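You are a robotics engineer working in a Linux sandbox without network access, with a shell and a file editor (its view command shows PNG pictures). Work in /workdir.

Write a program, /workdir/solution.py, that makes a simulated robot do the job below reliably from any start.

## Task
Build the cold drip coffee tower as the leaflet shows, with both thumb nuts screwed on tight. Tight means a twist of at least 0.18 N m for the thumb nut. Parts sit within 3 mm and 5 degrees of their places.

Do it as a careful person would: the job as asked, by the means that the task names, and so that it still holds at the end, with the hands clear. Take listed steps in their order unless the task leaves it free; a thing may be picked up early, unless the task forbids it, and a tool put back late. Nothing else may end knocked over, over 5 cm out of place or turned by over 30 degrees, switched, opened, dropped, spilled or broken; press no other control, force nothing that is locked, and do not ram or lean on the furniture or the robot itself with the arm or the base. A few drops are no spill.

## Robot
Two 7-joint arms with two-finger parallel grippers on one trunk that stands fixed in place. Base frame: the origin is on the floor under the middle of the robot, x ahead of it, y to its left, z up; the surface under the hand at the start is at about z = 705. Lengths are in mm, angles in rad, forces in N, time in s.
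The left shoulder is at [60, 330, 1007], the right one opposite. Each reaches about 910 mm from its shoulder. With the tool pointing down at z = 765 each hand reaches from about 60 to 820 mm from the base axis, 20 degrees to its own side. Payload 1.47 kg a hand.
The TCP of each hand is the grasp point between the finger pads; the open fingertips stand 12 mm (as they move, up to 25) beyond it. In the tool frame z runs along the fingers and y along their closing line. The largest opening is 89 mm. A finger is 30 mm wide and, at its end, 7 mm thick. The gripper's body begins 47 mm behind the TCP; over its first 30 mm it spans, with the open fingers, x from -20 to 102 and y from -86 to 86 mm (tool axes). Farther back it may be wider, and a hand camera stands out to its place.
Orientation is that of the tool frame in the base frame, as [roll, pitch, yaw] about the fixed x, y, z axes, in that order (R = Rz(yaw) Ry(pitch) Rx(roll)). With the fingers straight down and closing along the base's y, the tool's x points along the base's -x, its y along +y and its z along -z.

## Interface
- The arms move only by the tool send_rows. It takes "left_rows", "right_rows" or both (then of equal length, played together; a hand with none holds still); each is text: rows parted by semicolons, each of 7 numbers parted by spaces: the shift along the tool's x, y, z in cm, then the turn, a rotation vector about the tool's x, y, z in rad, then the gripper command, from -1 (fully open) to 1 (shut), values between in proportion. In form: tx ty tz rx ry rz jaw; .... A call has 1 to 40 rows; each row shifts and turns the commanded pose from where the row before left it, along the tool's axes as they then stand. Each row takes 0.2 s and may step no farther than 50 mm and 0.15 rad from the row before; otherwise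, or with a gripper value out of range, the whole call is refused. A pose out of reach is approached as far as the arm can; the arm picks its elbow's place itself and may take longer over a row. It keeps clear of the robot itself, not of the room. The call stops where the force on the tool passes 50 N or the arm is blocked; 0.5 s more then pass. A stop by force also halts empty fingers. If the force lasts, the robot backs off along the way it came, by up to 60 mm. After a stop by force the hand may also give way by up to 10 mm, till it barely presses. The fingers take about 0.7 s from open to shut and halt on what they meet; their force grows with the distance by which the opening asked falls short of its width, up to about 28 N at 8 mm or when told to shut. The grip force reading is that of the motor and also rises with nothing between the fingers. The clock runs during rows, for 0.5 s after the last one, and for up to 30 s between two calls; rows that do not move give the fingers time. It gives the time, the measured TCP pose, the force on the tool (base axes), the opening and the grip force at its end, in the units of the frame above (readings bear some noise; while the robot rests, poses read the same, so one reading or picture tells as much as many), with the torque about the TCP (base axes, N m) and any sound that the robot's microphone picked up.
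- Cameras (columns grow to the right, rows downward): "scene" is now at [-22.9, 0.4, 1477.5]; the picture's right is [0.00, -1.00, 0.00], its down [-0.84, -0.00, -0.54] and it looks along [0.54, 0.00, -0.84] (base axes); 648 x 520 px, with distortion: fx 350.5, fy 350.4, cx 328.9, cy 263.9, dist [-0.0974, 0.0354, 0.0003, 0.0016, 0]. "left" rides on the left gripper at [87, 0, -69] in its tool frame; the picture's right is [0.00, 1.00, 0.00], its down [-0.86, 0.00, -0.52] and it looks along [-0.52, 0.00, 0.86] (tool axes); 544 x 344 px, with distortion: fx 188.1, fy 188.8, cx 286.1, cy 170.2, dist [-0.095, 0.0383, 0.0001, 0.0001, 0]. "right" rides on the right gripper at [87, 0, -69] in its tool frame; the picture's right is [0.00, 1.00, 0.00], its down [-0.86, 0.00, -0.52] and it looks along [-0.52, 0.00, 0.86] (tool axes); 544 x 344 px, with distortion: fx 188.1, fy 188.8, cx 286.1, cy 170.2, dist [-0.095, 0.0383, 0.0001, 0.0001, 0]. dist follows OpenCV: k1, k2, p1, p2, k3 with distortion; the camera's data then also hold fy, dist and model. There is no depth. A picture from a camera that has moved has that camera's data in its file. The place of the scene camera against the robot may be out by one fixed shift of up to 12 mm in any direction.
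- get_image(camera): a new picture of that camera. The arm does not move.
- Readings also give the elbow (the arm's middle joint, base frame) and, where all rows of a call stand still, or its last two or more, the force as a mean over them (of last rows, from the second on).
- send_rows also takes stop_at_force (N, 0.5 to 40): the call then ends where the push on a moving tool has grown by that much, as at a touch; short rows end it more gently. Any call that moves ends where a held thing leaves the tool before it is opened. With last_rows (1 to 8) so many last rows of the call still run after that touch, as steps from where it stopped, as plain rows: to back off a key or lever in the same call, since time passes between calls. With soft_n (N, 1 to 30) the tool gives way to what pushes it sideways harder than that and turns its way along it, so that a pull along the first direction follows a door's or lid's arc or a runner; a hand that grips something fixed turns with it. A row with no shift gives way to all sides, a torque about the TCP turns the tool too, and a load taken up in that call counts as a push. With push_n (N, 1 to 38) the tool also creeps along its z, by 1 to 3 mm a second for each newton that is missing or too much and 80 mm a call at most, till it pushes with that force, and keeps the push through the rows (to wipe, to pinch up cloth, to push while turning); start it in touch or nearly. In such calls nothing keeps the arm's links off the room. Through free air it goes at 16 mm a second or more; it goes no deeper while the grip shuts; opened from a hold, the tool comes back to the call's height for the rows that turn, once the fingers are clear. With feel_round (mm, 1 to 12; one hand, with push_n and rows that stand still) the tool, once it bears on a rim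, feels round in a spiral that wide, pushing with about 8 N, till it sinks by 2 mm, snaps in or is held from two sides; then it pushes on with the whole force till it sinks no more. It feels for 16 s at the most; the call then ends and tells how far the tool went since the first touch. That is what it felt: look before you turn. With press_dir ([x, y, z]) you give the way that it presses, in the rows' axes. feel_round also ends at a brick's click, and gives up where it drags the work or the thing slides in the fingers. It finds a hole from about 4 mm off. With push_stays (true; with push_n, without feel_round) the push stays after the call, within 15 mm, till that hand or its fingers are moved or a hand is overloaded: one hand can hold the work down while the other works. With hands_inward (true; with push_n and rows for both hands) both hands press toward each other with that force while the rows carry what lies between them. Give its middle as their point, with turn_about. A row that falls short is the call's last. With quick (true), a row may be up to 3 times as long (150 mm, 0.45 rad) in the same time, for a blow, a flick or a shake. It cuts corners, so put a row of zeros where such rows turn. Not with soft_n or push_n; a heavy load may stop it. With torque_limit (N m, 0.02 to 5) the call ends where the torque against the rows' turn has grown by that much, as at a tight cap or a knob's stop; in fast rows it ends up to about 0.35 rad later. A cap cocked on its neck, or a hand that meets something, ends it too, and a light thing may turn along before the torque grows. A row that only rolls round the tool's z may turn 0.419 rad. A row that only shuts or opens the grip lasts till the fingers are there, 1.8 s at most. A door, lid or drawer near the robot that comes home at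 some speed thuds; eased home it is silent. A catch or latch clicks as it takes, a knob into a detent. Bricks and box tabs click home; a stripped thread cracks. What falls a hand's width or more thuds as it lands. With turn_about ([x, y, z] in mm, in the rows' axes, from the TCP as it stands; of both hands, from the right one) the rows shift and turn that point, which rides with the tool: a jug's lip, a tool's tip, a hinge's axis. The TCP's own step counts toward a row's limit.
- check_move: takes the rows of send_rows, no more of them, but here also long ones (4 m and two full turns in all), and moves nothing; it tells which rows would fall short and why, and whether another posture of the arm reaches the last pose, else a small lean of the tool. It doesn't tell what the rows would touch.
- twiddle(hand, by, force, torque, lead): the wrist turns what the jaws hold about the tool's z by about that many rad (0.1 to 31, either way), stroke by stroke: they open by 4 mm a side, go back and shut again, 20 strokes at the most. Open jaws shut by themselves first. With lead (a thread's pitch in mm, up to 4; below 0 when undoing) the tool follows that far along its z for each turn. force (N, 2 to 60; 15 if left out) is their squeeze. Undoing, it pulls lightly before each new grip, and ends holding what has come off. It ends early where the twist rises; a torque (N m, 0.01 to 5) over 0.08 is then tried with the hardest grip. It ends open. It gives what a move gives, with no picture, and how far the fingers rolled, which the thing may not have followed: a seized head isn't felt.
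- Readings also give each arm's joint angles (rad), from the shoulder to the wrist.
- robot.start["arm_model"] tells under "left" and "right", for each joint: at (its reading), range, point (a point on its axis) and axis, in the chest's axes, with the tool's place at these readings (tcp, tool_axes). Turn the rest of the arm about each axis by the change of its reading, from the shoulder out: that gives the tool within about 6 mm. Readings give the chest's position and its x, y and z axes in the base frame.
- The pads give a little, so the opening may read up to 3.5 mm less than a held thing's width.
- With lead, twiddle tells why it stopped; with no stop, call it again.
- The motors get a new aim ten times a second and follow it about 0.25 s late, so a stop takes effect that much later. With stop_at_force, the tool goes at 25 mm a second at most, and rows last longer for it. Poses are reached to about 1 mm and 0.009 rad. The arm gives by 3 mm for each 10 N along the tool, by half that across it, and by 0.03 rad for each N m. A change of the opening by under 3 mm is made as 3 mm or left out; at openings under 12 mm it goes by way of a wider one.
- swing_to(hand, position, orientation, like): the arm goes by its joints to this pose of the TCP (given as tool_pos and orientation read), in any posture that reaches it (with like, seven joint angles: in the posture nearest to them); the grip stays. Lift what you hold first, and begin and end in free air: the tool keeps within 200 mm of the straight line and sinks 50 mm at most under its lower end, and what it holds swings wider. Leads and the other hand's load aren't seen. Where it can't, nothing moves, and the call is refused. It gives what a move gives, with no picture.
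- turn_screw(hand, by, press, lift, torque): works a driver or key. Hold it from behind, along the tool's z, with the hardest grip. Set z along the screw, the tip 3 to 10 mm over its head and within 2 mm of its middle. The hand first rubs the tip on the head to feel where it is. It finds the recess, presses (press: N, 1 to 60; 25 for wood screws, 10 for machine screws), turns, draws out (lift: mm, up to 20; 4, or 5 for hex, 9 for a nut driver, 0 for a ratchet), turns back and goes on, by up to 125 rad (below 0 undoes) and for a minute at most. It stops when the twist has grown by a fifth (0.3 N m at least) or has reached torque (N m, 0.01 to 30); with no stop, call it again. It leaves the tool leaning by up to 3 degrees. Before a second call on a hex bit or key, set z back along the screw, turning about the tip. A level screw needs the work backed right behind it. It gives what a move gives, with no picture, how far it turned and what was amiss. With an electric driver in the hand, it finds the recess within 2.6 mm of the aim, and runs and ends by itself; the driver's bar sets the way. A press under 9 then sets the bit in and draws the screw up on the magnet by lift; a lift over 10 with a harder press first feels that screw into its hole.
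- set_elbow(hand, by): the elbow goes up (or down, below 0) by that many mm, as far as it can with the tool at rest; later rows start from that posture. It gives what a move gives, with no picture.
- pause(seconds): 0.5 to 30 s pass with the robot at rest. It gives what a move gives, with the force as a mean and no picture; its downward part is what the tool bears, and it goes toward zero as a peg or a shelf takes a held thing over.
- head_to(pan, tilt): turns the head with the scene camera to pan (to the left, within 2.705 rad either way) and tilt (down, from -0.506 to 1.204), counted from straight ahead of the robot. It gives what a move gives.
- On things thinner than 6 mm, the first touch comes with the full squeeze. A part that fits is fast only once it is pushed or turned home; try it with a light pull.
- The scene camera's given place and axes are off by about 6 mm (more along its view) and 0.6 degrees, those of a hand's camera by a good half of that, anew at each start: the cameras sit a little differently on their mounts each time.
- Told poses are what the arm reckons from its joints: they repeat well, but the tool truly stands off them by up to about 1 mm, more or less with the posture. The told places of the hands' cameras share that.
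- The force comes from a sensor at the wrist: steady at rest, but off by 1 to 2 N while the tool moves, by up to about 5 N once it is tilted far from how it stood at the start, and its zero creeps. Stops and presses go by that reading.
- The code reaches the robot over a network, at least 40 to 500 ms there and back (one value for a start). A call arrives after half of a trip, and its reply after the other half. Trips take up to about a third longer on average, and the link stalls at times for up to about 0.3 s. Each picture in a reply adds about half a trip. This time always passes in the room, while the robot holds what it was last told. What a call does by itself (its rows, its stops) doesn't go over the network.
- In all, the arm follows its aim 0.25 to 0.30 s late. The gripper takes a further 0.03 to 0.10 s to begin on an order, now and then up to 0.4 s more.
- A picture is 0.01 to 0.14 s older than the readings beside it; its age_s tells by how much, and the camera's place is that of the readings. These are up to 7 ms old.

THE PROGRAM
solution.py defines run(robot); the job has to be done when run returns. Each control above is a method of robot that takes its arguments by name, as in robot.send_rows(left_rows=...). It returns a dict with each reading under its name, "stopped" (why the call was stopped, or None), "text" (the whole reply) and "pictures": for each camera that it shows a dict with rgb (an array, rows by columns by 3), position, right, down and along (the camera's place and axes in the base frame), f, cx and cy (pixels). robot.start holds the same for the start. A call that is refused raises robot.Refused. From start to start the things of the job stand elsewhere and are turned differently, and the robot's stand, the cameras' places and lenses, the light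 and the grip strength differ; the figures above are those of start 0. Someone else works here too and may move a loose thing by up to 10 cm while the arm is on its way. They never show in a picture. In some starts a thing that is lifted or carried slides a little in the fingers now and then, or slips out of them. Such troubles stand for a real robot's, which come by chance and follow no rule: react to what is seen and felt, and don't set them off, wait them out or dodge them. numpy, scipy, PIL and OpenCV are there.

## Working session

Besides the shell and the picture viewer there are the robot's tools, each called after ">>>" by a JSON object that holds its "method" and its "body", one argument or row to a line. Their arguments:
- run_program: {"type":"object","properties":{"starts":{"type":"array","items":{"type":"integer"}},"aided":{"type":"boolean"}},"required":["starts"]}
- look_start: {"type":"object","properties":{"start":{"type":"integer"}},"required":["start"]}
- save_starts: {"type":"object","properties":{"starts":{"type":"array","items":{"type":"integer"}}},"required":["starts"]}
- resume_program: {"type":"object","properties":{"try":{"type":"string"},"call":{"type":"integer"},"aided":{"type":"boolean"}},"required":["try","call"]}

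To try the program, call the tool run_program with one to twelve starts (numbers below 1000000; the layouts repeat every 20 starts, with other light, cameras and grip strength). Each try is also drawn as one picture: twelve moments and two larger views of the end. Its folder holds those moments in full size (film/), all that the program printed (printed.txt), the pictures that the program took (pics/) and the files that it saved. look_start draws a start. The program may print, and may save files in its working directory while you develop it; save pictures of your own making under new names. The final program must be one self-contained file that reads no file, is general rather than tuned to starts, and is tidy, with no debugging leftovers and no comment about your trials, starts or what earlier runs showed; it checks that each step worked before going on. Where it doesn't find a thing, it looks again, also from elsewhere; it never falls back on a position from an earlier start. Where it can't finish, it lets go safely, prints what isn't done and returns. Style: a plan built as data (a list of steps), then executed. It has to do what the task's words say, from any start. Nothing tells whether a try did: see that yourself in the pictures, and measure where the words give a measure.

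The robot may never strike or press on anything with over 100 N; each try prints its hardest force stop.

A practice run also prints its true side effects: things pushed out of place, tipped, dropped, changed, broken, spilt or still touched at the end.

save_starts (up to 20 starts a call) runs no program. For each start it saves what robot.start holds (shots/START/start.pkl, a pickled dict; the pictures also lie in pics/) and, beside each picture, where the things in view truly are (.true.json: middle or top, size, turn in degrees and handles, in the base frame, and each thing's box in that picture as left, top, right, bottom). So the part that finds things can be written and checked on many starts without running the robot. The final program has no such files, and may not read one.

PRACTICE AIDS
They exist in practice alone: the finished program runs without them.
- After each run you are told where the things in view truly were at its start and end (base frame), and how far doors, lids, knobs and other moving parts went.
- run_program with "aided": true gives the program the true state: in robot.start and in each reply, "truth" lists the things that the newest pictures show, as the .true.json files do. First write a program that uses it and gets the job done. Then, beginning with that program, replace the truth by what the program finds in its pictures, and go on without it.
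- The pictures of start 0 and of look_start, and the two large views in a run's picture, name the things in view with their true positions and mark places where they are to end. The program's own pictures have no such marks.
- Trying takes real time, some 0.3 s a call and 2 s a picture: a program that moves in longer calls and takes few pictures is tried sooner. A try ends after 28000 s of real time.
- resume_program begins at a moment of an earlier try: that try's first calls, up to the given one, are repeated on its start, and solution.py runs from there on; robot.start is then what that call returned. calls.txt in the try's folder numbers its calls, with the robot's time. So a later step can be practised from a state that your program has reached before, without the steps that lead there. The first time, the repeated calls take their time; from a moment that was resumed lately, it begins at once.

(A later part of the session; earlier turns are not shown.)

```bash
cd /workdir && cat src/c_vision.py src/d_search.py
```

```text
# ---------------------------------------------------------------- pictures

def tones(colours):
    red, green, blue = np.moveaxis(np.log(np.maximum(colours, 0) + 10), -1, 0)
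    return np.stack([red - green, blue - green, green], -1)


class View:
    """One picture and its camera. `masks` are the (shape, pose) pairs of what stood there."""

    def __init__(self, picture, mount=Pose(), grey=(85, 85, 85)):
        axes = np.stack([picture["right"], picture["down"], picture["along"]], 1)
        self.told = Pose(picture["position"], Rotation.from_matrix(axes).as_matrix())
        self.camera = self.told @ mount
        self.masks, self.grey = [], np.array(grey, float)
        self.focus = np.array([picture["f"], picture["fy"]])
        self.centre = np.array([picture["cx"], picture["cy"]])
        self.lens = np.array(picture["dist"], float)
        self.image = cv2.GaussianBlur(np.asarray(picture["rgb"], np.float32), (0, 0), 0.6)
        self.size = np.array(self.image.shape[1::-1])

    def project(self, points):
        local = self.camera.local(points)
        x, y = (np.clip(local[..., i] / np.maximum(local[..., 2], 1.0), -3, 3) for i in (0, 1))
        k1, k2, p1, p2, k3 = self.lens
        r2 = x * x + y * y
        radial = 1 + r2 * (k1 + r2 * (k2 + r2 * k3))
        bent = np.stack([x * radial + 2 * p1 * x * y + p2 * (r2 + 2 * x * x),
                         y * radial + p1 * (r2 + 2 * y * y) + 2 * p2 * x * y], -1)
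        return bent * self.focus + self.centre

    def slopes(self, points):
        """Pixels per mm, as (point, base axis, picture axis)."""
        return (self.project(points[:, None] + 0.1 * np.eye(3)) - self.project(points)[:, None]) / 0.1

    def inside(self, pixels, border=4):
        return ((pixels > border) & (pixels < self.size - 1 - border)).all(-1)

    def sees(self, points, shape, pose):
        """Which of these points of a shape (own frame) are in the picture and behind nothing else."""
        points = pose.place(points)
        seen = self.inside(self.project(points))
        for other, there in self.masks:
            if other is not shape or norm(there.place(shape.middle) - pose.place(shape.middle)) > 25:
                seen[seen] = ~other.hides(there.local(points[seen]), there.local(self.camera.p), 1.0)
        return seen

    def colours(self, pixels):
        grid = pixels.reshape(len(pixels), -1, 2).astype(np.float32)
        found = cv2.remap(self.image, grid, None, cv2.INTER_CUBIC, borderMode=cv2.BORDER_REPLICATE)
        return found.reshape(*pixels.shape[:-1], 3)

    def likeness(self, kind, pixels):
        """How well the colours at these pixels suit the kind, from 0 to 1."""
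        off = (tones(self.colours(pixels)) - tones(self.grey) - kind.tone) / kind.spread
        return 1 / (1 + (off ** 2).sum(-1) / 4) ** 2

    def edges(self, shape, pose):
        """The model's edge points that show here, and their tangents, in its own frame."""
        points, tangents = shape.edges(pose.local(self.camera.p))
        seen = self.sees(points, shape, pose)
        return points[seen], tangents[seen]

    def normals(self, points, tangents):
        along = unit(self.project(points + 0.2 * tangents) - self.project(points))
        return np.stack([-along[:, 1], along[:, 0]], 1)

    def nearest_edges(self, pixels, normals, span):
        """For each pixel: how far along its normal the picture has an edge, and how clear it is."""
        steps = np.arange(-span - 1.5, span + 1.6, 0.5)
        along = normals[:, ::-1] * [1, -1]
        line = pixels[:, None] + steps[:, None] * normals[:, None]
        profile = sum(self.colours(line + side * along[:, None]) for side in (-1, 0, 1)) / 3
        light = (np.maximum(profile, 1) / 128) ** 2         # the lens blurs light, not pixel values
        slope = norm(light[:, 2:] - light[:, :-2])
        before, here, after, steps = slope[:, :-2], slope[:, 1:-1], slope[:, 2:], steps[2:-2]
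        contrast = 64 * here / np.sqrt(light[:, 2:-2].mean(2) + 0.05)
        worth = np.sqrt(contrast) * np.exp(-(steps / span) ** 2) * ((here >= before) & (here > after))
        best = np.arange(len(pixels)), worth.argmax(1)
        bend = np.minimum(before[best] + after[best] - 2 * here[best], -1e-9)
        offset = steps[best[1]] + np.clip(0.25 * (before[best] - after[best]) / bend, -0.3, 0.3)
        strength = contrast[best] * (worth[best] > 0)
        return offset, strength ** 2 / (strength ** 2 + 9.0 ** 2)


@dataclass
class Matches:
    """Model points (own frame) and the picture edges that they should lie on."""
    view: View
    points: np.ndarray
    normals: np.ndarray
    pixels: np.ndarray
    clear: np.ndarray

    @classmethod
    def near(cls, view, pose, points, tangents, span):
        placed = pose.place(points)
        pixels, normals = view.project(placed), view.normals(placed, tangents @ pose.R.T)
        offset, clear = view.nearest_edges(pixels, normals, span)
        return cls(view, points, normals, pixels + offset[:, None] * normals, clear)

    def misses(self, pose):
        """Misses in pixels, and their slopes along the base axes."""
        placed = pose.place(self.points)
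        miss = ((self.view.project(placed) - self.pixels) * self.normals).sum(1)
        return miss, np.einsum("nij,nj->ni", self.view.slopes(placed), self.normals)

    def weights(self, miss, scale):
        return self.clear / (1 + (miss / scale) ** 2) ** 2


@dataclass
class Fit:
    pose: Pose
    score: float            # share of the expected edges that the pictures show
    count: int = 0
    matches: list = field(default_factory=list)


def refine(shape, views, pose, slack, spans=(4, 3, 2, 1.5, 1.5), anchor=None, axes=np.eye(3)):
    """Fits the shape to the views. `slack` tells by how much it may shift along and turn about
    the columns of `axes`, counted from the anchor."""
    anchor = anchor or pose
    basis = np.kron(np.eye(2), axes) * slack
    matches = []
    for index, span in enumerate(spans):
        if index % 3 == 0:
            shown = [(view, *view.edges(shape, pose)) for view in views]
        matches = [Matches.near(view, pose, p, t, span) for view, p, t in shown if len(p)]
        if not matches:
            return Fit(pose, 0.0)
        for _ in range(3):
            strayed = np.linalg.solve(basis, np.r_[pose.p - anchor.p, turn_of(pose.R @ anchor.R.T)])
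            matrix, vector = np.eye(6), -strayed
            for match in matches:
                miss, slope = match.misses(pose)
                rows = np.hstack([slope, np.cross(match.points @ pose.R.T, slope)]) @ basis
                weighted = rows.T * match.weights(miss, span / 2) * 2
                matrix, vector = matrix + weighted @ rows, vector - weighted @ miss
            pose = pose.moved(*(basis @ np.linalg.solve(matrix, vector)).reshape(2, 3))
    found = np.concatenate([m.clear * np.exp(-(m.misses(pose)[0] / 0.8) ** 2) for m in matches])
    return Fit(pose, float(found.mean()), len(found), matches)



def plan_maps(kind, views, grid):
    """The views laid onto a level grid: where they show the kind's colour, and edges (as doubled directions)."""
    total, seen = 0.0, 0.5
    for view in views:
        pixels = view.project(grid)
        flat = cv2.GaussianBlur(view.colours(pixels), (0, 0), 0.5)
        slope = cv2.Sobel(flat, -1, 0, 1) + 1j * cv2.Sobel(flat, -1, 1, 0)
        doubled = (slope ** 2).sum(-1)
        doubled /= abs(doubled) + 45.0 ** 2
        inside = view.inside(pixels)[..., None]
        total = total + np.stack([view.likeness(kind, pixels), doubled.real, doubled.imag], -1) * inside
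        seen = seen + inside
    return (total / seen).astype(np.float32)


def blobs(kind, views, middle, half, count, cell=2.0):
    """The upright poses about `middle` at which the views show the kind's colour and its level edges."""
    shape = kind.shape
    points, tangents = shape.edges(UP * 2000)
    points, tangents = points[abs(tangents[:, 2]) < 0.1], tangents[abs(tangents[:, 2]) < 0.1]
    heights, counts = np.unique(points[:, 2].round(1), return_counts=True)
    side = int(np.hypot(*points[:, :2].T).max() / cell) + 3
    near = np.arange(-side, side + 1) * cell
    xs, ys = (middle[i] + np.arange(-half[i] - near[-1], half[i] + near[-1], cell) for i in (0, 1))
    yaws = np.arange(0, kind.period, 5 * DEG if side > 20 else 15 * DEG) if kind.period else [0.0]
    colour, edge = np.zeros((2, len(yaws), len(xs), len(ys)), np.float32)
    for height in heights[np.argsort(-counts)[:3]]:
        maps = plan_maps(kind, views, np.stack(np.broadcast_arrays(xs[:, None], ys, middle[2] + height), -1))
        level = abs(points[:, 2] - height) < 0.1
        for index, yaw in enumerate(yaws):
            turned = upright((0, 0, 0), yaw)
            section = np.stack(np.broadcast_arrays(near[:, None], near, height - 1), -1)
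            solid = shape.distance(turned.local(section)) < 0
            colour[index] += cv2.filter2D(maps[..., 0], -1, solid / max(solid.sum(), 1))
            across = -((tangents[level] @ turned.R.T) @ [1, 1j, 0]) ** 2
            outline = np.zeros(solid.shape, complex)
            np.add.at(outline, tuple(np.round(turned.place(points[level])[:, :2] / cell).astype(int).T + side), across)
            edge[index] += cv2.filter2D(maps[..., 1], -1, outline.real) + cv2.filter2D(maps[..., 2], -1, outline.imag)
    scores = np.maximum(edge, 0) * np.maximum(colour, 0)
    best = scores.max(0) * ((abs(xs - middle[0]) < half[0])[:, None] & (abs(ys - middle[1]) < half[1]))
    for _ in range(count):
        i, j = np.unravel_index(best.argmax(), best.shape)
        if best[i, j] > 0:
            yield upright((xs[i], ys[j], middle[2]), yaws[scores[:, i, j].argmax()])
        best[np.hypot(xs[:, None] - xs[i], ys - ys[j]) < 15] = 0


def colour_fit(kind, views, pose):
    core = kind.shape.core
    found = [view.likeness(kind, view.project(pose.place(core)))[view.sees(core, kind.shape, pose)] for view in views]
    return float(np.concatenate(found).sum() / (sum(map(len, found)) + 1))


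def judged(kind, views, pose, slack, **options):
    """A fit whose score takes in the colour."""
    fit = refine(kind.shape, views, pose, slack, **options)
    fit.score *= np.sqrt(colour_fit(kind, views, fit.pose))
    return fit


def polished(kind, views, fit, slack, **options):
    """Fits again from poses round about, as long as that finds a better one."""
    middle, lean = kind.shape.middle, min(slack[3], 0.12)
    nudges = [(5 * way, 0 * way) for way in np.eye(3)]
    nudges += [(0 * UP, lean * way) for way in np.eye(3)[:2] if lean > 0.03]
    nudges += [(0 * UP, UP * min(0.4, 8 / np.hypot(*kind.shape.points[:, :2].max(0))))] * bool(kind.period)
    for _ in range(3):
        start = fit
        for shift, spin in nudges:
            for sign in (1, -1):
                pose = fit.pose.moved(sign * shift, sign * spin)
                pose.p += fit.pose.R @ middle - pose.R @ middle
                trial = judged(kind, views, pose, slack, **options)
                fit = trial if trial.score > fit.score + 0.01 else fit
        if fit is start:
            break
    return fit


def candidates(kind, views, middle, half, slack, count=4):
    """Fits of the kind to its likeliest blobs, the best first."""
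    fits = [judged(kind, views, pose, slack) for pose in blobs(kind, views, middle, half, count)]
    return sorted(fits, key=lambda fit: -fit.score)


def calibrate(sightings, base):
    """Finds the base's pose and the cameras' seats that suit all pictures of the base best.
    `sightings` holds a list of Matches for each camera."""
    def unpack(x):
        return upright(base.p + x[:3], base.yaw + x[3] / 100), [Pose(m[:3], turn(m[3:] / 100)) for m in x[4:].reshape(-1, 6)]

    def misses(x):
        pose, mounts = unpack(x)
        found = [x[4:] / 30]
        for mount, matches in zip(mounts, sightings):
            for m in matches:
                m.view.camera = m.view.told @ mount
                top = (m.points[:, 2] > BASE.shape.height - 0.1) & (m.clear > 0.3)
                found.append(((m.view.project(pose.place(m.points[top])) - m.pixels[top]) * m.normals[top]).sum(1))
        return np.concatenate(found)

    result = least_squares(misses, np.zeros(4 + 6 * len(sightings)), loss="soft_l1", f_scale=0.3)
    return *unpack(result.x), float(np.mean(np.abs(misses(result.x)) < 1))


def calibrate_on(base, view_sets):
    """Calibrates each camera by its set of views. Returns the base's pose, the seats and the share of edges met."""
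    sightings = []
    for views in view_sets:
        found = [candidates(BASE, [view], base.p, (45, 45), [8, 8, 10, .01, .01, .15], count=1) for view in views]
        sightings.append([fits[0].matches[0] for fits in found if fits and fits[0].score > 0.3])
        if len(sightings[-1]) < len(views) - 2:
            return base, [], 0.0
    for matches in sightings:       # the base looks the same either way round
        for m in matches:
            placed = norm(m.view.project(base.place(m.points)) - m.pixels).sum()
            if norm(m.view.project(base.place(m.points * [-1, -1, 1])) - m.pixels).sum() < placed:
                m.points = m.points * [-1, -1, 1]
    base, mounts, _ = calibrate(sightings, base)
    sightings = [[Matches.near(m.view, base, *m.view.edges(BASE.shape, base), 1.5) for m in matches] for matches in sightings]
    return calibrate(sightings, base)
```

```bash
cd /workdir && cat src/e_arm.py src/f_bench.py
```

```text
# ---------------------------------------------------------------- arms

CAMERA = Pose([86.7, 0, -68.8], turn([-0.4258, -0.425, 1.5285]))       # a hand's camera in its tool frame
WIDEST = 89.0


def tool_axes(heading, pitch=0.0):
    """Fingers down, the camera toward the heading, and the fingers leaning that way by the pitch."""
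    return turn(UP * heading) @ turn([0, -pitch, 0]) @ np.diag([1.0, -1.0, -1.0])


def line(start, goal, count):
    """Poses from start to goal. The hand turns by way of its middle position, never round the back."""
    middle = tool_axes(0)
    first, last = turn_of(start.R @ middle.T), turn_of(goal.R @ middle.T)
    return [Pose(start.p + share * (goal.p - start.p), turn(first + share * (last - first)) @ middle)
            for share in np.linspace(0, 1, count + 1)]


class Arm:
    def __init__(self, robot, side):
        self.robot, self.side, self.reply = robot, side, robot.start
        self.model = {key: np.array(value, float) for key, value in robot.start["arm_model"][side].items()}
        self.chest = Pose(robot.start["chest position"], np.transpose(robot.start["chest axes"]))
        self.shoulder = self.chest.place(self.model["point"][0])
        self.outward = np.sign(self.shoulder[1])
        self.mount, self.grey = Pose(), (85, 85, 85)        # the camera's true seat and its view of the base's grey
        self.bias = np.zeros(3)                             # the tool's place by its camera, less its reading
        self.opening = WIDEST
        self.holds, self.held = None, Pose()                # the part in the fingers and its pose in the tool frame

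    def read(self, name):
        return np.array(self.reply[f"{self.side}_{name}"], float)

    @property
    def pose(self):
        return Pose(self.read("tool_pos") + self.bias, Rotation.from_euler("xyz", self.read("orientation")).as_matrix())

    @property
    def gap(self):
        return float(self.read("finger_gap"))

    @property
    def force(self):
        return self.read("wrist_force")

    def forward(self, angles):
        """The tool's pose, and each joint's axis and point."""
        frame, axes, points = self.chest, [], []
        for axis, point, angle in zip(self.model["axis"], self.model["point"], angles - self.model["at"]):
            axes.append(frame.R @ axis)
            points.append(frame.place(point))
            spin = turn(axis * angle)
            frame = frame @ Pose(point - spin @ point, spin)
        return frame @ Pose(self.model["tcp"], self.model["tool_axes"].T), np.array(axes), np.array(points)

    def posture(self, pose):
        """Joint angles for the pose with the elbow up, or None where the arm does not reach it with ease."""
        way = pose.p - self.shoulder
        angles = np.array([np.arctan2(way[1], way[0]) * self.model["axis"][0][2], 0.2, 0, 1.8, 0, 1.2, 0])
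        for _ in range(40):
            tool, axes, points = self.forward(angles)
            miss = np.r_[pose.p - tool.p, 300 * turn_of(pose.R @ tool.R.T)]
            if norm(miss) < 0.3:
                low, high = self.model["range"].T
                easy = (angles > low + 0.15).all() and (angles < high - 0.15).all()
                return angles if easy and norm(points[4] - self.shoulder) < 635 and angles[5] > 0.15 else None
            slopes = np.vstack([np.cross(axes, tool.p - points).T, 300 * axes.T])
            slopes[:, 2] = 0
            change = slopes.T @ np.linalg.solve(slopes @ slopes.T + 100 * np.eye(6), miss)
            angles = angles + change / max(1, np.abs(change).max() / 0.3)
        return None

    def send(self, rows, **options):
        jaw = 1 - 2 * self.opening / WIDEST
        text = ";".join(" ".join(f"{value:.5f}" for value in (*row, jaw)) for row in rows)
        self.reply = self.robot.send_rows(**{f"{self.side}_rows": text}, **options)
        if self.holds and (self.gap < self.holds.kind.grip[0] - 5 or "left the tool" in (self.reply["stopped"] or "")):
            raise Slipped(f"the {self.holds.name} slipped out of the fingers")
        return self.reply["stopped"]

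    def move(self, goal, step=45.0, **options):
        """Goes straight to the goal in rows of `step` mm. Tells why it stopped short, if it did."""
        start = self.pose
        ends = line(start, goal, 8)
        angle = sum(norm(turn_of(a.R.T @ b.R)) for a, b in zip(ends, ends[1:]))
        poses = line(start, goal, int(max(norm(goal.p - start.p) / step, angle / 0.13)) + 1)
        rows = [np.r_[a.local(b.p) / 10, turn_of(a.R.T @ b.R)] for a, b in zip(poses, poses[1:])]
        rows.append(np.zeros(6))
        for first in range(0, len(rows), 40):
            stopped = self.send(rows[first:first + 40], **options)
            if stopped:
                return stopped
        return None

    def go(self, goal, step=45.0):
        """A move through what should be free air."""
        stopped = self.move(goal, step)
        if stopped:
            raise Setback(f"the {self.side} arm stopped on its way: {stopped}")

    def shift(self, by, step=45.0, **options):
        return self.move(self.pose.moved(by), step, **options)

    def open_to(self, opening):
        self.opening = float(np.clip(opening, 0, WIDEST))
        self.send([np.zeros(6)] * 2)

    def swing(self, goal):
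        self.reply = self.robot.swing_to(hand=self.side, position=goal.p.tolist(), like=self.posture(goal).tolist(),
                                         orientation=Rotation.from_matrix(goal.R).as_euler("xyz").tolist())

    def look(self):
        view = View(self.robot.get_image(camera=self.side)["pictures"][self.side], self.mount, self.grey)
        self.bias = (view.told @ CAMERA.inverse()).p - self.read("tool_pos")
        view.masks.append((hand_shape(round(self.gap)), self.pose))
        return view


# ---------------------------------------------------------------- the bench

TABLE = 705.0       # about; the base tells it exactly
FOUND = 0.22        # the score from which a fit counts
# Views of the base for calibration: heading, pitch (degrees), and the TCP from the base's foot (ahead, outward, up).
BASE_VIEWS = [(0, 25, (-50, 30, 250)), (0, 0, (-70, 100, 200)), (-80, 0, (-30, 30, 200)), (0, 0, (-60, 0, 300)),
              (0, 10, (-10, -70, 200)), (80, 0, (-20, 10, 210)), (0, 20, (-20, 0, 150))]
# Views of the parts on either side, likewise, and those for a second search.
SIDE_VIEWS = [(0, 25, (-50, 210, 245)), (0, 25, (-70, 400, 255)), (0, 25, (-140, 300, 270))]
MORE_VIEWS = [(0, 10, (-120, 100, 300)), (0, 10, (-100, 330, 300)), (0, 30, (-20, 300, 330))]


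@dataclass(eq=False)
class Part:
    name: str
    kind: Kind
    pose: Pose = None
    views: list = field(default_factory=list)       # the latest views of it at this place
    placed: bool = False

    @property
    def middle(self):
        return self.pose.place(self.kind.shape.middle)

    @property
    def top(self):
        return self.pose.place(self.kind.shape.points)[:, 2].max()

    @property
    def slack(self):
        """How far a fit of it may stray where it lies loose."""
        return [8, 8, 4, .15, .15, .2] if self.kind.period == np.pi else [8, 8, 1.5, .02, .02, .2]


class Bench:
    """The arms, the parts and what is known of where they are."""

    def __init__(self, robot, parts):
        self.robot, self.arms = robot, [Arm(robot, "left"), Arm(robot, "right")]
        self.base = Part("tower base", BASE, placed=True)
        self.parts = {part.name: part for part in (self.base, *parts)}
        self.active = None

    def known(self, but=()):
        return [part for part in self.parts.values() if part.pose and part not in but]

    def look(self, arm):
        view = arm.look()
        if arm.holds:
            arm.holds.pose = arm.pose @ arm.held
        view.masks += [(part.kind.shape, part.pose) for part in self.known()]
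        return view

    # ---- getting about

    def home(self, arm):
        middle = self.base.pose.p[1] if self.base.pose else 0.0
        return Pose([380, middle + arm.outward * 400, 1090], tool_axes(0, 10 * DEG))

    def use(self, arm):
        """Sends the other arm out of the way."""
        other, self.active = self.active, arm
        if other not in (arm, None):
            self.travel(other, self.home(other))
            other.swing(self.home(other))

    def travel(self, arm, goal):
        """Up, across above all that stands near the way, and down."""
        start, way = arm.pose, (goal.p - arm.pose.p)[:2]
        hang = 30.0
        if arm.holds:
            hang = max(hang, *(tool.p[2] - (tool @ arm.held).place(arm.holds.kind.shape.points)[:, 2].min() for tool in (start, goal)))
        height = TABLE + 60
        for part in self.known([arm.holds]):
            offset = (part.middle - start.p)[:2]
            if norm(offset - way * np.clip(offset @ way / max(way @ way, 1), 0, 1)) < 150:
                height = max(height, part.top + 18)
        height += hang
        stations = [Pose((*start.p[:2], height), start.R)] * bool(start.p[2] < height - 3)
        stations += [Pose((*goal.p[:2], height), goal.R)] * bool(goal.p[2] < height - 3)
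        for station in (*stations, goal):
            arm.go(station)

    def clearance(self, tool, gap, but):
        """The room between the hand and the parts."""
        hand = hand_shape(round(gap))
        corners, room = tool.place(hand.points), 100.0
        for part in self.known(but):
            if norm(part.middle - tool.place(hand.middle)) < hand.reach + part.kind.shape.reach + 20:
                room = min(room, part.kind.shape.distance(part.pose.local(corners)).min(),
                           hand.distance(tool.local(part.pose.place(part.kind.shape.points))).min())
        return room

    # ---- the first survey

    def spot_base(self):
        for head in (None, (0.0, 1.0), (0.3, 0.85), (-0.3, 0.85)):
            if head:
                self.robot.head_to(pan=head[0], tilt=head[1])
            view = View(self.robot.get_image(camera="scene")["pictures"]["scene"])
            fits = candidates(BASE, [view], (500, 0, TABLE + 5), (230, 320), [10, 10, 8, .01, .01, .1], count=6)
            if fits and fits[0].score > 0.3:
                return upright((*fits[0].pose.p[:2], TABLE), fits[0].pose.yaw)
        raise Trouble("the tower base is not to be seen")

    def views_from(self, arm, stations):
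        self.use(arm)
        views = []
        for heading, pitch, (ahead, outward, up) in stations:
            place = self.base.pose.p + [ahead, outward * arm.outward, up]
            place[0] = max(place[0], 300)
            self.travel(arm, Pose(place, tool_axes(heading * DEG, pitch * DEG)))
            views.append(arm.look())
        return views

    def survey(self):
        """Calibrates both hand cameras on the base and finds all parts."""
        for arm in self.arms:
            arm.swing(self.home(arm))
        for _ in range(3):
            self.base.pose = self.spot_base()
            view_sets = [self.views_from(arm, BASE_VIEWS + SIDE_VIEWS) for arm in self.arms]
            pose, mounts, share = calibrate_on(self.base.pose, [views[:len(BASE_VIEWS)] for views in view_sets])
            if share > 0.85:
                break
            self.use(None)
        else:
            raise Trouble("the hand cameras could not be calibrated")
        self.base.pose = pose
        top = np.array([(x, y, 24) for x in (-88, -55, 55, 88) for y in (-45, -25, 25, 45)])
        for arm, views, arm.mount in zip(self.arms, view_sets, mounts):
            for view in views:
                view.camera = view.told @ arm.mount
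            arm.grey = np.median(np.vstack([view.colours(view.project(pose.place(top)))[view.sees(top, BASE.shape, pose)]
                                            for view in views]), 0)
            for view in views:
                view.grey = arm.grey
        self.identify([views[len(BASE_VIEWS):] for views in view_sets])
        if len(self.known()) < len(self.parts):
            self.identify([self.views_from(arm, MORE_VIEWS) for arm in self.arms])

    def free(self, part, pose):
        """Whether the part may be at this pose: on the table or a tray, and not where another one is."""
        points = pose.place(part.kind.shape.core)
        return (-6 < pose.place(part.kind.shape.points)[:, 2].min() - self.base.pose.p[2] < 18 and
                all((other.kind.shape.distance(other.pose.local(points)) < 0).mean() < 0.15
                    and norm(other.middle - pose.place(part.kind.shape.middle)) > 20 for other in self.known([part])))

    def search(self, part, views, middle, half, count=3):
        floor = self.base.pose.p[2] + (10 if part.kind.period == np.pi else 4)
        fits = candidates(part.kind, views, (*middle[:2], floor), half, part.slack, count)
        return [polished(part.kind, views, fit, part.slack) if part.kind.period == np.pi and fit.score > 0.12 else fit for fit in fits]

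    def identify(self, view_sets):
        """Gives each missing part the best fit of its kind that no other part has taken."""
        missing = [part for part in self.parts.values() if not part.pose]
        offers = []
        for arm, views in zip(self.arms, view_sets):
            for part in {part.kind: part for part in missing}.values():
                middle = (460, self.base.pose.p[1] + arm.outward * 270)
                offers += [(fit, part.kind, views) for fit in self.search(part, views, middle, (280, 280), count=4)]
        for fit, kind, views in sorted(offers, key=lambda offer: -offer[0].score):
            part = next((part for part in missing if part.kind is kind and not part.pose), None)
            if part and fit.score > FOUND + 0.05 and self.free(part, fit.pose):
                part.pose, part.views = fit.pose, list(views)
        for view in sum(view_sets, []):
            view.masks += [(part.kind.shape, part.pose) for part in self.known()]

    # ---- keeping track

    def track(self, part, view):
        """Brings a loose part's pose up to date. Tells whether it is still where it was."""
        fit = judged(part.kind, [view], part.pose, part.slack)
        for other in self.search(part, [view], part.middle, (115, 115), count=2):
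            if norm(other.pose.p - fit.pose.p) > 6 and other.score > fit.score * 1.2 and self.free(part, other.pose):
                fit = other
        if fit.score < FOUND or norm(fit.pose.place(part.kind.shape.middle) - part.middle) > 7:
            part.views = []
            part.pose = fit.pose if fit.score >= FOUND else part.pose
            return False
        part.views = part.views[-4:] + [view]
        part.pose = refine(part.kind.shape, part.views, part.pose, part.slack).pose
        return True

    def find_again(self, arm, part, near):
        """Looks for a part about a place from three sides, and then all over the table."""
        part.pose, views = None, []
        for ahead, aside in ((-30, 70), (-30, -70), (-90, 0)):
            place = np.array([max(near[0] + ahead, 300), near[1] + aside, TABLE + 240])
            self.travel(arm, Pose(place, tool_axes(0, 20 * DEG)))
            views.append(self.look(arm))
        fits = [fit for fit in self.search(part, views, near, (160, 160), count=5) if self.free(part, fit.pose)]
        if fits and fits[0].score > FOUND + 0.05:
            part.pose, part.views = fits[0].pose, views
        for stations in (SIDE_VIEWS, MORE_VIEWS):
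            if not part.pose:
                self.identify([self.views_from(arm, stations) for arm in self.arms])
        if not part.pose:
            raise Trouble(f"the {part.name} is not to be found")
```

```bash
cd /workdir && cat src/g_job.py dev/trace.py dv.py build.py
```

```text
# ---------------------------------------------------------------- the job

@dataclass
class Step:
    name: str
    kind: Kind
    onto: tuple             # the part that takes it, or the two that it spans
    seat: tuple             # where its underside ends, in their frame
    depth: float            # how far it goes in or on
    ending: str = "seat"    # "seat", "drop" (the fingers cannot follow it all the way) or "screw"


PLAN = [
    Step("drip jug", JUG, ("tower base",), (0, 0, 19), 5),
    Step("jug funnel", FUNNEL, ("drip jug",), (0, 0, 73), 7),
    Step("first long post", LONG_POST, ("tower base",), (-70, 0, 10), 14),
    Step("second long post", LONG_POST, ("tower base",), (70, 0, 10), 14),
    Step("cup shelf", CUP_SHELF, ("first long post", "second long post"), (0, 0, 139), 26),
    Step("grounds cup", CUP, ("cup shelf",), (0, 0, -16), 28),
    Step("sieve disc", SIEVE, ("grounds cup",), (0, 0, 3), 61, "drop"),
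    Step("cup lid", CUP_LID, ("grounds cup",), (0, 0, 57), 7),
    Step("first short post", SHORT_POST, ("first long post",), (0, 0, 151), 14),
    Step("second short post", SHORT_POST, ("second long post",), (0, 0, 151), 14),
    Step("flask shelf", FLASK_SHELF, ("first short post", "second short post"), (0, 0, 85), 22),
    Step("first thumb nut", NUT, ("first short post",), (0, 0, 97), 10, "screw"),
    Step("second thumb nut", NUT, ("second short post",), (0, 0, 97), 10, "screw"),
    Step("water flask", FLASK, ("flask shelf",), (0, 0, -9), 21),
    Step("valve needle", NEEDLE, ("water flask",), (0, 0, 0), 104),
    Step("flask lid", FLASK_LID, ("water flask",), (0, 0, 97), 36),
]


def grasp_of(kind, pitch):
    """The tool's pose in the frame of the part that it grips."""
    width, height, past = kind.grip
    axes = tool_axes(0, pitch * DEG)
    return Pose(UP * height - axes[:, 2] * (finger_reach(width) - past), axes)


class Builder(Bench):
    def __init__(self, robot):
        super().__init__(robot, [Part(step.name, step.kind) for step in PLAN])

    def seat_of(self, step):
        hosts = [self.parts[name].pose for name in step.onto]
        places = [host.place(step.seat) for host in hosts]
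        across = places[-1] - places[0]
        return upright(np.mean(places, 0), np.arctan2(across[1], across[0]) if len(hosts) > 1 else hosts[0].yaw)

    # ---- choosing a hand and a grasp

    def stance(self, arm, part, pose, pitch, rise):
        """Of the turns of this pose that leave the part the same, the one that the arm takes it best in; and its cost."""
        best, period = (np.inf, None), part.kind.period or 15 * DEG
        way = pose.p - arm.shoulder
        for spin in np.arange(0, 2 * np.pi - 0.01, period):
            turned = pose @ upright((0, 0, 0), spin)
            tool = turned @ grasp_of(part.kind, pitch)
            cost = abs(turned.yaw - 0.6 * np.arctan2(way[1], way[0])) * 3
            if abs(turned.yaw) > 125 * DEG or cost >= best[0]:
                continue
            room = min(self.clearance(tool.moved(UP * up), part.kind.grip[0] + 14, [part] + self.beneath(pose))
                       for up in (0, 25, 50, 80))
            cost += max(0.0, 16 - room) if room > 0 else np.inf
            if cost < best[0] and all(arm.posture(tool.moved(UP * up)) is not None for up in (0, rise)):
                best = cost, turned
        return best

    def beneath(self, pose):
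        """The parts of the tower that stand on this pose's axis: the hand is meant to come close to them."""
        return [part for part in self.known() if part.placed and norm((part.pose.p - pose.p)[:2]) < 10]

    def choose(self, part, seat, depth, arms):
        """The arm, the lean of its hand, and the part's pose as it is taken and as it is put."""
        options = []
        for arm in arms:
            for rank, pitch in enumerate(part.kind.pitches):
                cost, taken = self.stance(arm, part, part.pose, pitch, 60)
                more, put = self.stance(arm, part, seat, pitch, depth + 25) if taken else (np.inf, None)
                if put:
                    options.append((cost + more + 3 * rank + norm(part.pose.p - arm.shoulder) / 50, arm, pitch, taken, put))
        return min(options, key=lambda option: option[0])[1:] if options else None

    # ---- picking up

    def pick(self, arm, part, pitch):
        width, grasp = part.kind.grip[0], grasp_of(part.kind, pitch)
        over = part.kind.shape.height - part.kind.grip[1] + 28
        self.use(arm)
        for up in (over + 70, over, 0):
            goal = (part.pose @ grasp).moved(UP * up)
            if up > over:
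                self.travel(arm, goal)
                arm.open_to(width + 16)
            elif arm.move(goal, 5, stop_at_force=6) and arm.pose.p[2] > goal.p[2] + 3:
                arm.shift(UP * 40)
                raise Setback(f"the hand met something on its way to the {part.name}")
            near, turned = part.middle, part.pose
            if not self.track(part, self.look(arm)):
                arm.shift(UP * (over + 20 - min(up, over)))
                self.find_again(arm, part, near)
                raise Setback(f"the {part.name} was not where it had been")
            if not part.kind.period:
                part.pose = part.pose.moved(0, UP * wrap(turned.yaw - part.pose.yaw))
        arm.open_to(0)
        if abs(arm.gap - width) > 3.5:
            arm.open_to(width + 16)
            arm.shift(UP * (over + 20))
            raise Setback(f"the fingers did not close on the {part.name}")
        arm.holds, arm.held = part, self.squared(part.kind, arm.pose.inverse() @ part.pose)
        arm.go(arm.pose.moved(UP * 25), 8)

    @staticmethod
    def squared(kind, held):
        """The pose in the tool frame after the closing pads have set the part square and midway between them."""
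        pads = held.R[:, 1] if kind.period == np.pi / 2 else unit(np.array([0, -1, 0]) + held.R[1, 2] * held.R[:, 2])
        spin = np.cross(pads, [0, -1, 0])
        squared = held.moved(0, spin)
        squared.p += held.place(UP * kind.grip[1]) * [1, 0, 1] - squared.place(UP * kind.grip[1])
        return squared

    def see_held(self, arm, view):
        """Measures how the part sits in the fingers."""
        part, tool = arm.holds, arm.pose
        slack = [2, 0.7, 1, .006, .02, .04 if part.kind.period == np.pi else .01]
        fit = judged(part.kind, [view], tool @ arm.held, slack, axes=tool.R)
        arm.held, part.pose = tool.inverse() @ fit.pose, fit.pose
        return fit

    # ---- putting in place

    def see_hosts(self, step, view):
        for name in step.onto:
            host = self.parts[name]
            host.views = host.views[-2:] + [view]
            host.pose = refine(host.kind.shape, host.views, host.pose, [2, 2, .3, .003, .003, .02], spans=(3, 2, 1.5, 1.5)).pose

    def aim(self, arm, step, yaw, up):
        """The tool's pose that holds the part upright, `up` above its seat."""
        seat = self.seat_of(step)
        yaw = yaw + (wrap(seat.yaw - yaw, step.kind.period) if step.kind.period else 0)
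        return upright(seat.p + UP * up, yaw) @ arm.held.inverse()

    def line_up(self, arm, target):
        """Shifts the held part's underside to the target, as nearly as the arm's steps allow."""
        for _ in range(3):
            miss = target - (arm.pose @ arm.held).p
            if abs(miss[:2]).max() < 0.6 and abs(miss[2]) < 1.5:
                break
            arm.shift(np.round(miss))

    def bring(self, arm, step, yaw):
        back = -np.array([np.cos(yaw), np.sin(yaw), 0]) * (0 if step.kind.period else 70)
        self.travel(arm, self.aim(arm, step, yaw, step.depth + 45).moved(back))
        for up in (step.depth + 20, step.depth + 8):
            view = self.look(arm)
            self.see_held(arm, view)
            self.see_hosts(step, view)
            goal = self.aim(arm, step, yaw, up)
            arm.go(Pose((*goal.p[:2], max(arm.pose.p[2], goal.p[2])), goal.R))
            arm.go(arm.pose.moved(UP * (goal.p[2] - arm.pose.p[2])), 15)
        view = self.look(arm)
        self.see_held(arm, view)
        self.see_hosts(step, view)

    def height_over(self, arm, seat):
        return (arm.pose @ arm.held).p[2] - seat.p[2]

    def lower(self, arm, seat, to, step, force=3):
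        return arm.shift(UP * (to - self.height_over(arm, seat)), step, stop_at_force=force)

    def insert(self, arm, step):
        seat = self.seat_of(step)
        end = {"seat": -2.5, "drop": 9, "screw": -2.5}[step.ending]
        for dx, dy in ((0, 0), (1, 0), (-1, 0), (0, 1), (0, -1), (1, 1), (-1, -1), (1, -1), (-1, 1)):
            self.line_up(arm, seat.p + [dx, dy, step.depth + 3])
            if not self.lower(arm, seat, max(step.depth - 4, end), 1.0):
                if step.depth - 4 > end + 8:
                    self.lower(arm, seat, end + 7, 3.0, 5)
                self.lower(arm, seat, end, 1.0)
            if self.height_over(arm, seat) < end + 4.5 or step.ending == "screw":
                return
            arm.shift(UP * (step.depth + 3 - self.height_over(arm, seat)), 8)
        raise Trouble(f"the {step.name} does not go into its place")

    def release(self, arm, spare=10):
        part, arm.holds = arm.holds, None
        part.pose, part.views = arm.pose @ arm.held, []
        arm.open_to(part.kind.grip[0] + spare)
        arm.go(arm.pose.moved(UP * 45), 10)

    def screw(self, arm):
        for _ in range(4):
            arm.reply = self.robot.twiddle(hand=arm.side, by=31, force=15, torque=0.25, lead=1.0)
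            if "twist" in arm.reply["text"]:
                break

    def carry_out(self, step):
        part = self.parts[step.name]
        arm, pitch, part.pose, put = self.choose(part, self.seat_of(step), step.depth, self.arms)
        self.pick(arm, part, pitch)
        self.bring(arm, step, put.yaw)
        self.insert(arm, step)
        if step.ending == "screw":
            self.screw(arm)
        self.release(arm, 4 if step.ending == "drop" else 10)
        part.pose, part.placed = upright((*part.pose.p[:2], self.seat_of(step).p[2]), part.pose.yaw), True
        arm.open_to(WIDEST)
        view = self.look(arm)
        part.pose, part.views = judged(part.kind, [view], part.pose, [2, 2, .5, .005, .005, .05]).pose, [view]

    def perform(self, step):
        for _ in range(4):
            try:
                return self.carry_out(step)
            except Setback as setback:
                print(f"{setback}; trying again")
                if isinstance(setback, Slipped):
                    raise
        raise Trouble(f"the {step.name} could not be put in place")


def run(robot):
    builder = Builder(robot)
    builder.survey()
    for step in PLAN:
        builder.perform(step)
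    builder.use(None)
# ---- development trace
import pickle, traceback, sys, time
np.set_printoptions(precision=1, suppress=True, linewidth=200)
LOG = {'views': [], 'states': {}, 'fits': []}
OUT = []
def say(*a): OUT.append(' '.join(str(x) for x in a))
def pp(P): return f'{P.p} y{P.yaw/DEG:.1f} t{P.R[:2,2]/DEG}'
class Spy:
    def __init__(s, robot): s.r = robot; s.n = 0; s.start = robot.start; s.Refused = robot.Refused; s.pic = None
    def __getattr__(s, k):
        f = getattr(s.r, k)
        def call(**kw):
            r = f(**kw); s.n += 1
            if k == 'get_image': s.pic = r['pictures'][kw['camera']]; s.truth = r.get('truth'); return r
            side = kw.get('hand') or ('left' if 'left_rows' in kw else 'right')
            g = lambda n: np.array(r[side + '_' + n])
            opt = {a: b for a, b in kw.items() if 'rows' not in a and a not in ('like', 'orientation', 'position', 'hand')}
            say(f'   {s.n} {k[:4]} {side[0]} {g("tool_pos")} F{g("wrist_force")} T{g("ft_torque")*1000} gap {g("finger_gap")} j6 {g("joint angles")[5]:.1f} el {g("elbow")[2]:.0f}', opt or '', r['stopped'] or '', r.get('sound') or '')
            if k == 'twiddle' or 'thud' in r['text'] or 'click' in r['text']: say('      TEXT', ' | '.join(l for l in r['text'].splitlines() if not l.startswith(('left', 'right', 'chest', 'head', 'clock'))))
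            return r
        return call
def wrapm(cls, name, before=None, after=None):
    f = getattr(cls, name)
    def g(*a, **k):
        c = before(*a, **k) if before else None
        r = f(*a, **k)
        if after: after(r, c, *a, **k)
        return r
    setattr(cls, name, g)
def _look(v, c, b, arm):
    v.n = b.robot.n
    LOG['views'].append(dict(n=v.n, pic=b.robot.pic, side=arm.side, tool=(arm.pose.p, arm.pose.R), gap=arm.gap, mount=(arm.mount.p, arm.mount.R), grey=arm.grey,
                             holds=arm.holds and arm.holds.name, parts={p.name: (p.pose.p, p.pose.R) for p in b.known()}, truth=b.robot.truth))
    say(f'   {v.n} look')
wrapm(Bench, 'look', after=_look)
SC = []
_j = judged
def judged(*a, **k):
    f = _j(*a, **k); SC.append(round(f.score, 2)); return f
wrapm(Bench, 'track', lambda b, p, v: (SC.clear(), p.pose)[1], lambda r, c, b, p, v: say('  track', p.name, r, 'moved', p.pose.p - c.p, pp(p.pose), SC[:4]))
wrapm(Builder, 'see_held', lambda b, a, v: (SC.clear(), a.pose @ a.held)[1], lambda r, c, b, a, v: say('  held d', a.holds.pose.p - c.p, turn_of(a.holds.pose.R @ c.R.T) / DEG, 'is', pp(a.holds.pose), SC[:3]))
wrapm(Builder, 'see_hosts', lambda b, s, v: b.seat_of(s), lambda r, c, b, s, v: say('  seat d', b.seat_of(s).p - c.p, pp(b.seat_of(s)), [pp(b.parts[n].pose) for n in s.onto] if len(s.onto) > 1 else ''))
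wrapm(Builder, 'line_up', after=lambda r, c, b, a, t: say('  lined up, off', (a.pose @ a.held).p - t))
wrapm(Builder, 'lower', after=lambda r, c, b, a, s, *x, **k: say('  lowered to', round(b.height_over(a, s), 1), 'for', x[0], 'STOP' if r else ''))
wrapm(Builder, 'choose', after=lambda r, c, b, p, *x: say('  choose', r and (r[0].side, r[1], round(r[2].yaw / DEG), round(r[3].yaw / DEG))))
def _state(b, step):
    LOG['states'][step.name] = dict(n=b.robot.n, active=b.active and b.active.side, arms=[dict(mount=(a.mount.p.tolist(), a.mount.R.tolist()), grey=list(map(float, a.grey)), opening=a.opening) for a in b.arms],
                                    parts={p.name: (p.pose.p.tolist(), p.pose.R.tolist(), p.placed) for p in b.known()})
    say(f'== {step.name} at call {b.robot.n}'); return len(OUT), time.time(), b.robot.n
def _done(r, c, b, step):
    p = b.parts[step.name]; say('  placed', pp(p.pose), 'off', p.pose.p - b.seat_of(step).p, SC[-1:])
    part = OUT[c[0]:]
    print(f'{step.name}: call {c[2]}, {sum("lined up" in l for l in part)} line-ups,', [l.split()[2] for l in part if 'lowered' in l][-1:], 'off', p.pose.p - b.seat_of(step).p, SC[-1:])
wrapm(Builder, 'perform', _state, _done)
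wrapm(Bench, 'survey', after=lambda r, c, b: [say('  found', p.name, pp(p.pose)) for p in b.known()])
_run = run
RESUME = None
def run(robot):
    spy = Spy(robot)
    try:
        if RESUME:
            name, st, model = RESUME; spy.n = st['n']; spy.start = {**model, **robot.start}
            def restore(b):
                for a, d in zip(b.arms, st['arms']):
                    a.mount, a.grey, a.opening = Pose(*d['mount']), d['grey'], d['opening']; a.send([np.zeros(6)])
                    if a.side == st['active']: b.active = a
                for k, (p, R, placed) in st['parts'].items(): b.parts[k].pose, b.parts[k].placed = Pose(p, R), placed
            Bench.survey = restore
            i = [s.name for s in PLAN].index(name); perform = Builder.perform
            Builder.perform = lambda b, s: perform(b, s) if PLAN.index(s) >= i else None
        LOG['model'] = {k: robot.start.get(k) for k in ('arm_model', 'chest position', 'chest axes')}
        _run(spy)
    except Exception:
        print(traceback.format_exc()[-700:])
    finally:
        open('trace.txt', 'w').write('\n'.join(OUT) + '\n'); pickle.dump(LOG, open('log.pkl', 'wb'))
import glob,pickle,json,sys,time
import lib
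from lib import stack,ortho,dirs
for f in sorted(glob.glob('/workdir/src/[a-z]_*.py')): exec(compile(open(f).read(),f,'exec'))
np.set_printoptions(precision=2,suppress=True,linewidth=200)
def draw(view,items,scale=2,crop=None,others=()):
    """items: (shape,pose)"""
    im=cv2.resize(np.clip(view.image,0,255).astype(np.uint8)[:,:,::-1],None,fx=scale,fy=scale,interpolation=cv2.INTER_CUBIC)
    allp=[]
    for shape,pose in items:
        p,t=view.edges(shape,pose)
        if not len(p): continue
        uv=(view.project(pose.place(p))+0.5)*scale-0.5; allp.append(uv)
        for q in uv: cv2.circle(im,tuple(np.round(q).astype(int)),1 if scale>3 else 0,(255,0,255),-1)
    if crop is not None and allp:
        uv=np.vstack(allp); a=np.maximum(uv.min(0)-crop*scale,0).astype(int); b=(uv.max(0)+crop*scale).astype(int); im=im[a[1]:b[1],a[0]:b[0]]
    return im
def ps(P): return f'{np.round(P.p,2)} yaw {P.yaw/DEG:.2f} tilt {np.round(P.R[:2,2]/DEG,2)}'
MOUNT0={'right':Pose([-3.43,2.68,-4.1],turn(np.array([-.16,-.1,.4])*DEG)),'left':Pose([-1.38,2.2,-.39],turn(np.array([-.57,.16,-.1])*DEG))}
def calpic(p,mount):
    c=View(p,mount).camera; q=dict(p); q.update(position=c.p,right=c.R[:,0],down=c.R[:,1],along=c.R[:,2]); return q
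SH={'tower base':BASE,'long post':LONG_POST,'short post':SHORT_POST,'drip jug':JUG,'jug funnel':FUNNEL,'cup shelf':CUP_SHELF,'grounds cup':CUP,'sieve disc':SIEVE,'cup lid':CUP_LID,'flask shelf':FLASK_SHELF,'water flask':FLASK,'valve needle':NEEDLE,'flask lid':FLASK_LID,'thumb nut':NUT}
KIND=dict(SH); SH={k:v.shape for k,v in KIND.items()}
def truepose(t): return upright(np.array(t['centre'])-[0,0,t['size'][2]/2],t['yaw']*DEG)
def toolpose(r,h): return Pose(r[h+'_tool_pos'],Rotation.from_euler('xyz',r[h+'_orientation']).as_matrix())
import glob,sys
parts=sorted(glob.glob('/workdir/src/[a-z]_*.py'))
text=''.join(open(f).read() for f in parts)
for extra in sys.argv[1:]: text+='\n\n'+open('/workdir/dev/'+extra+'.py').read()
compile(text,'solution.py','exec')
open('/workdir/solution.py','w').write(text); print(len(text.splitlines()),'lines')
```

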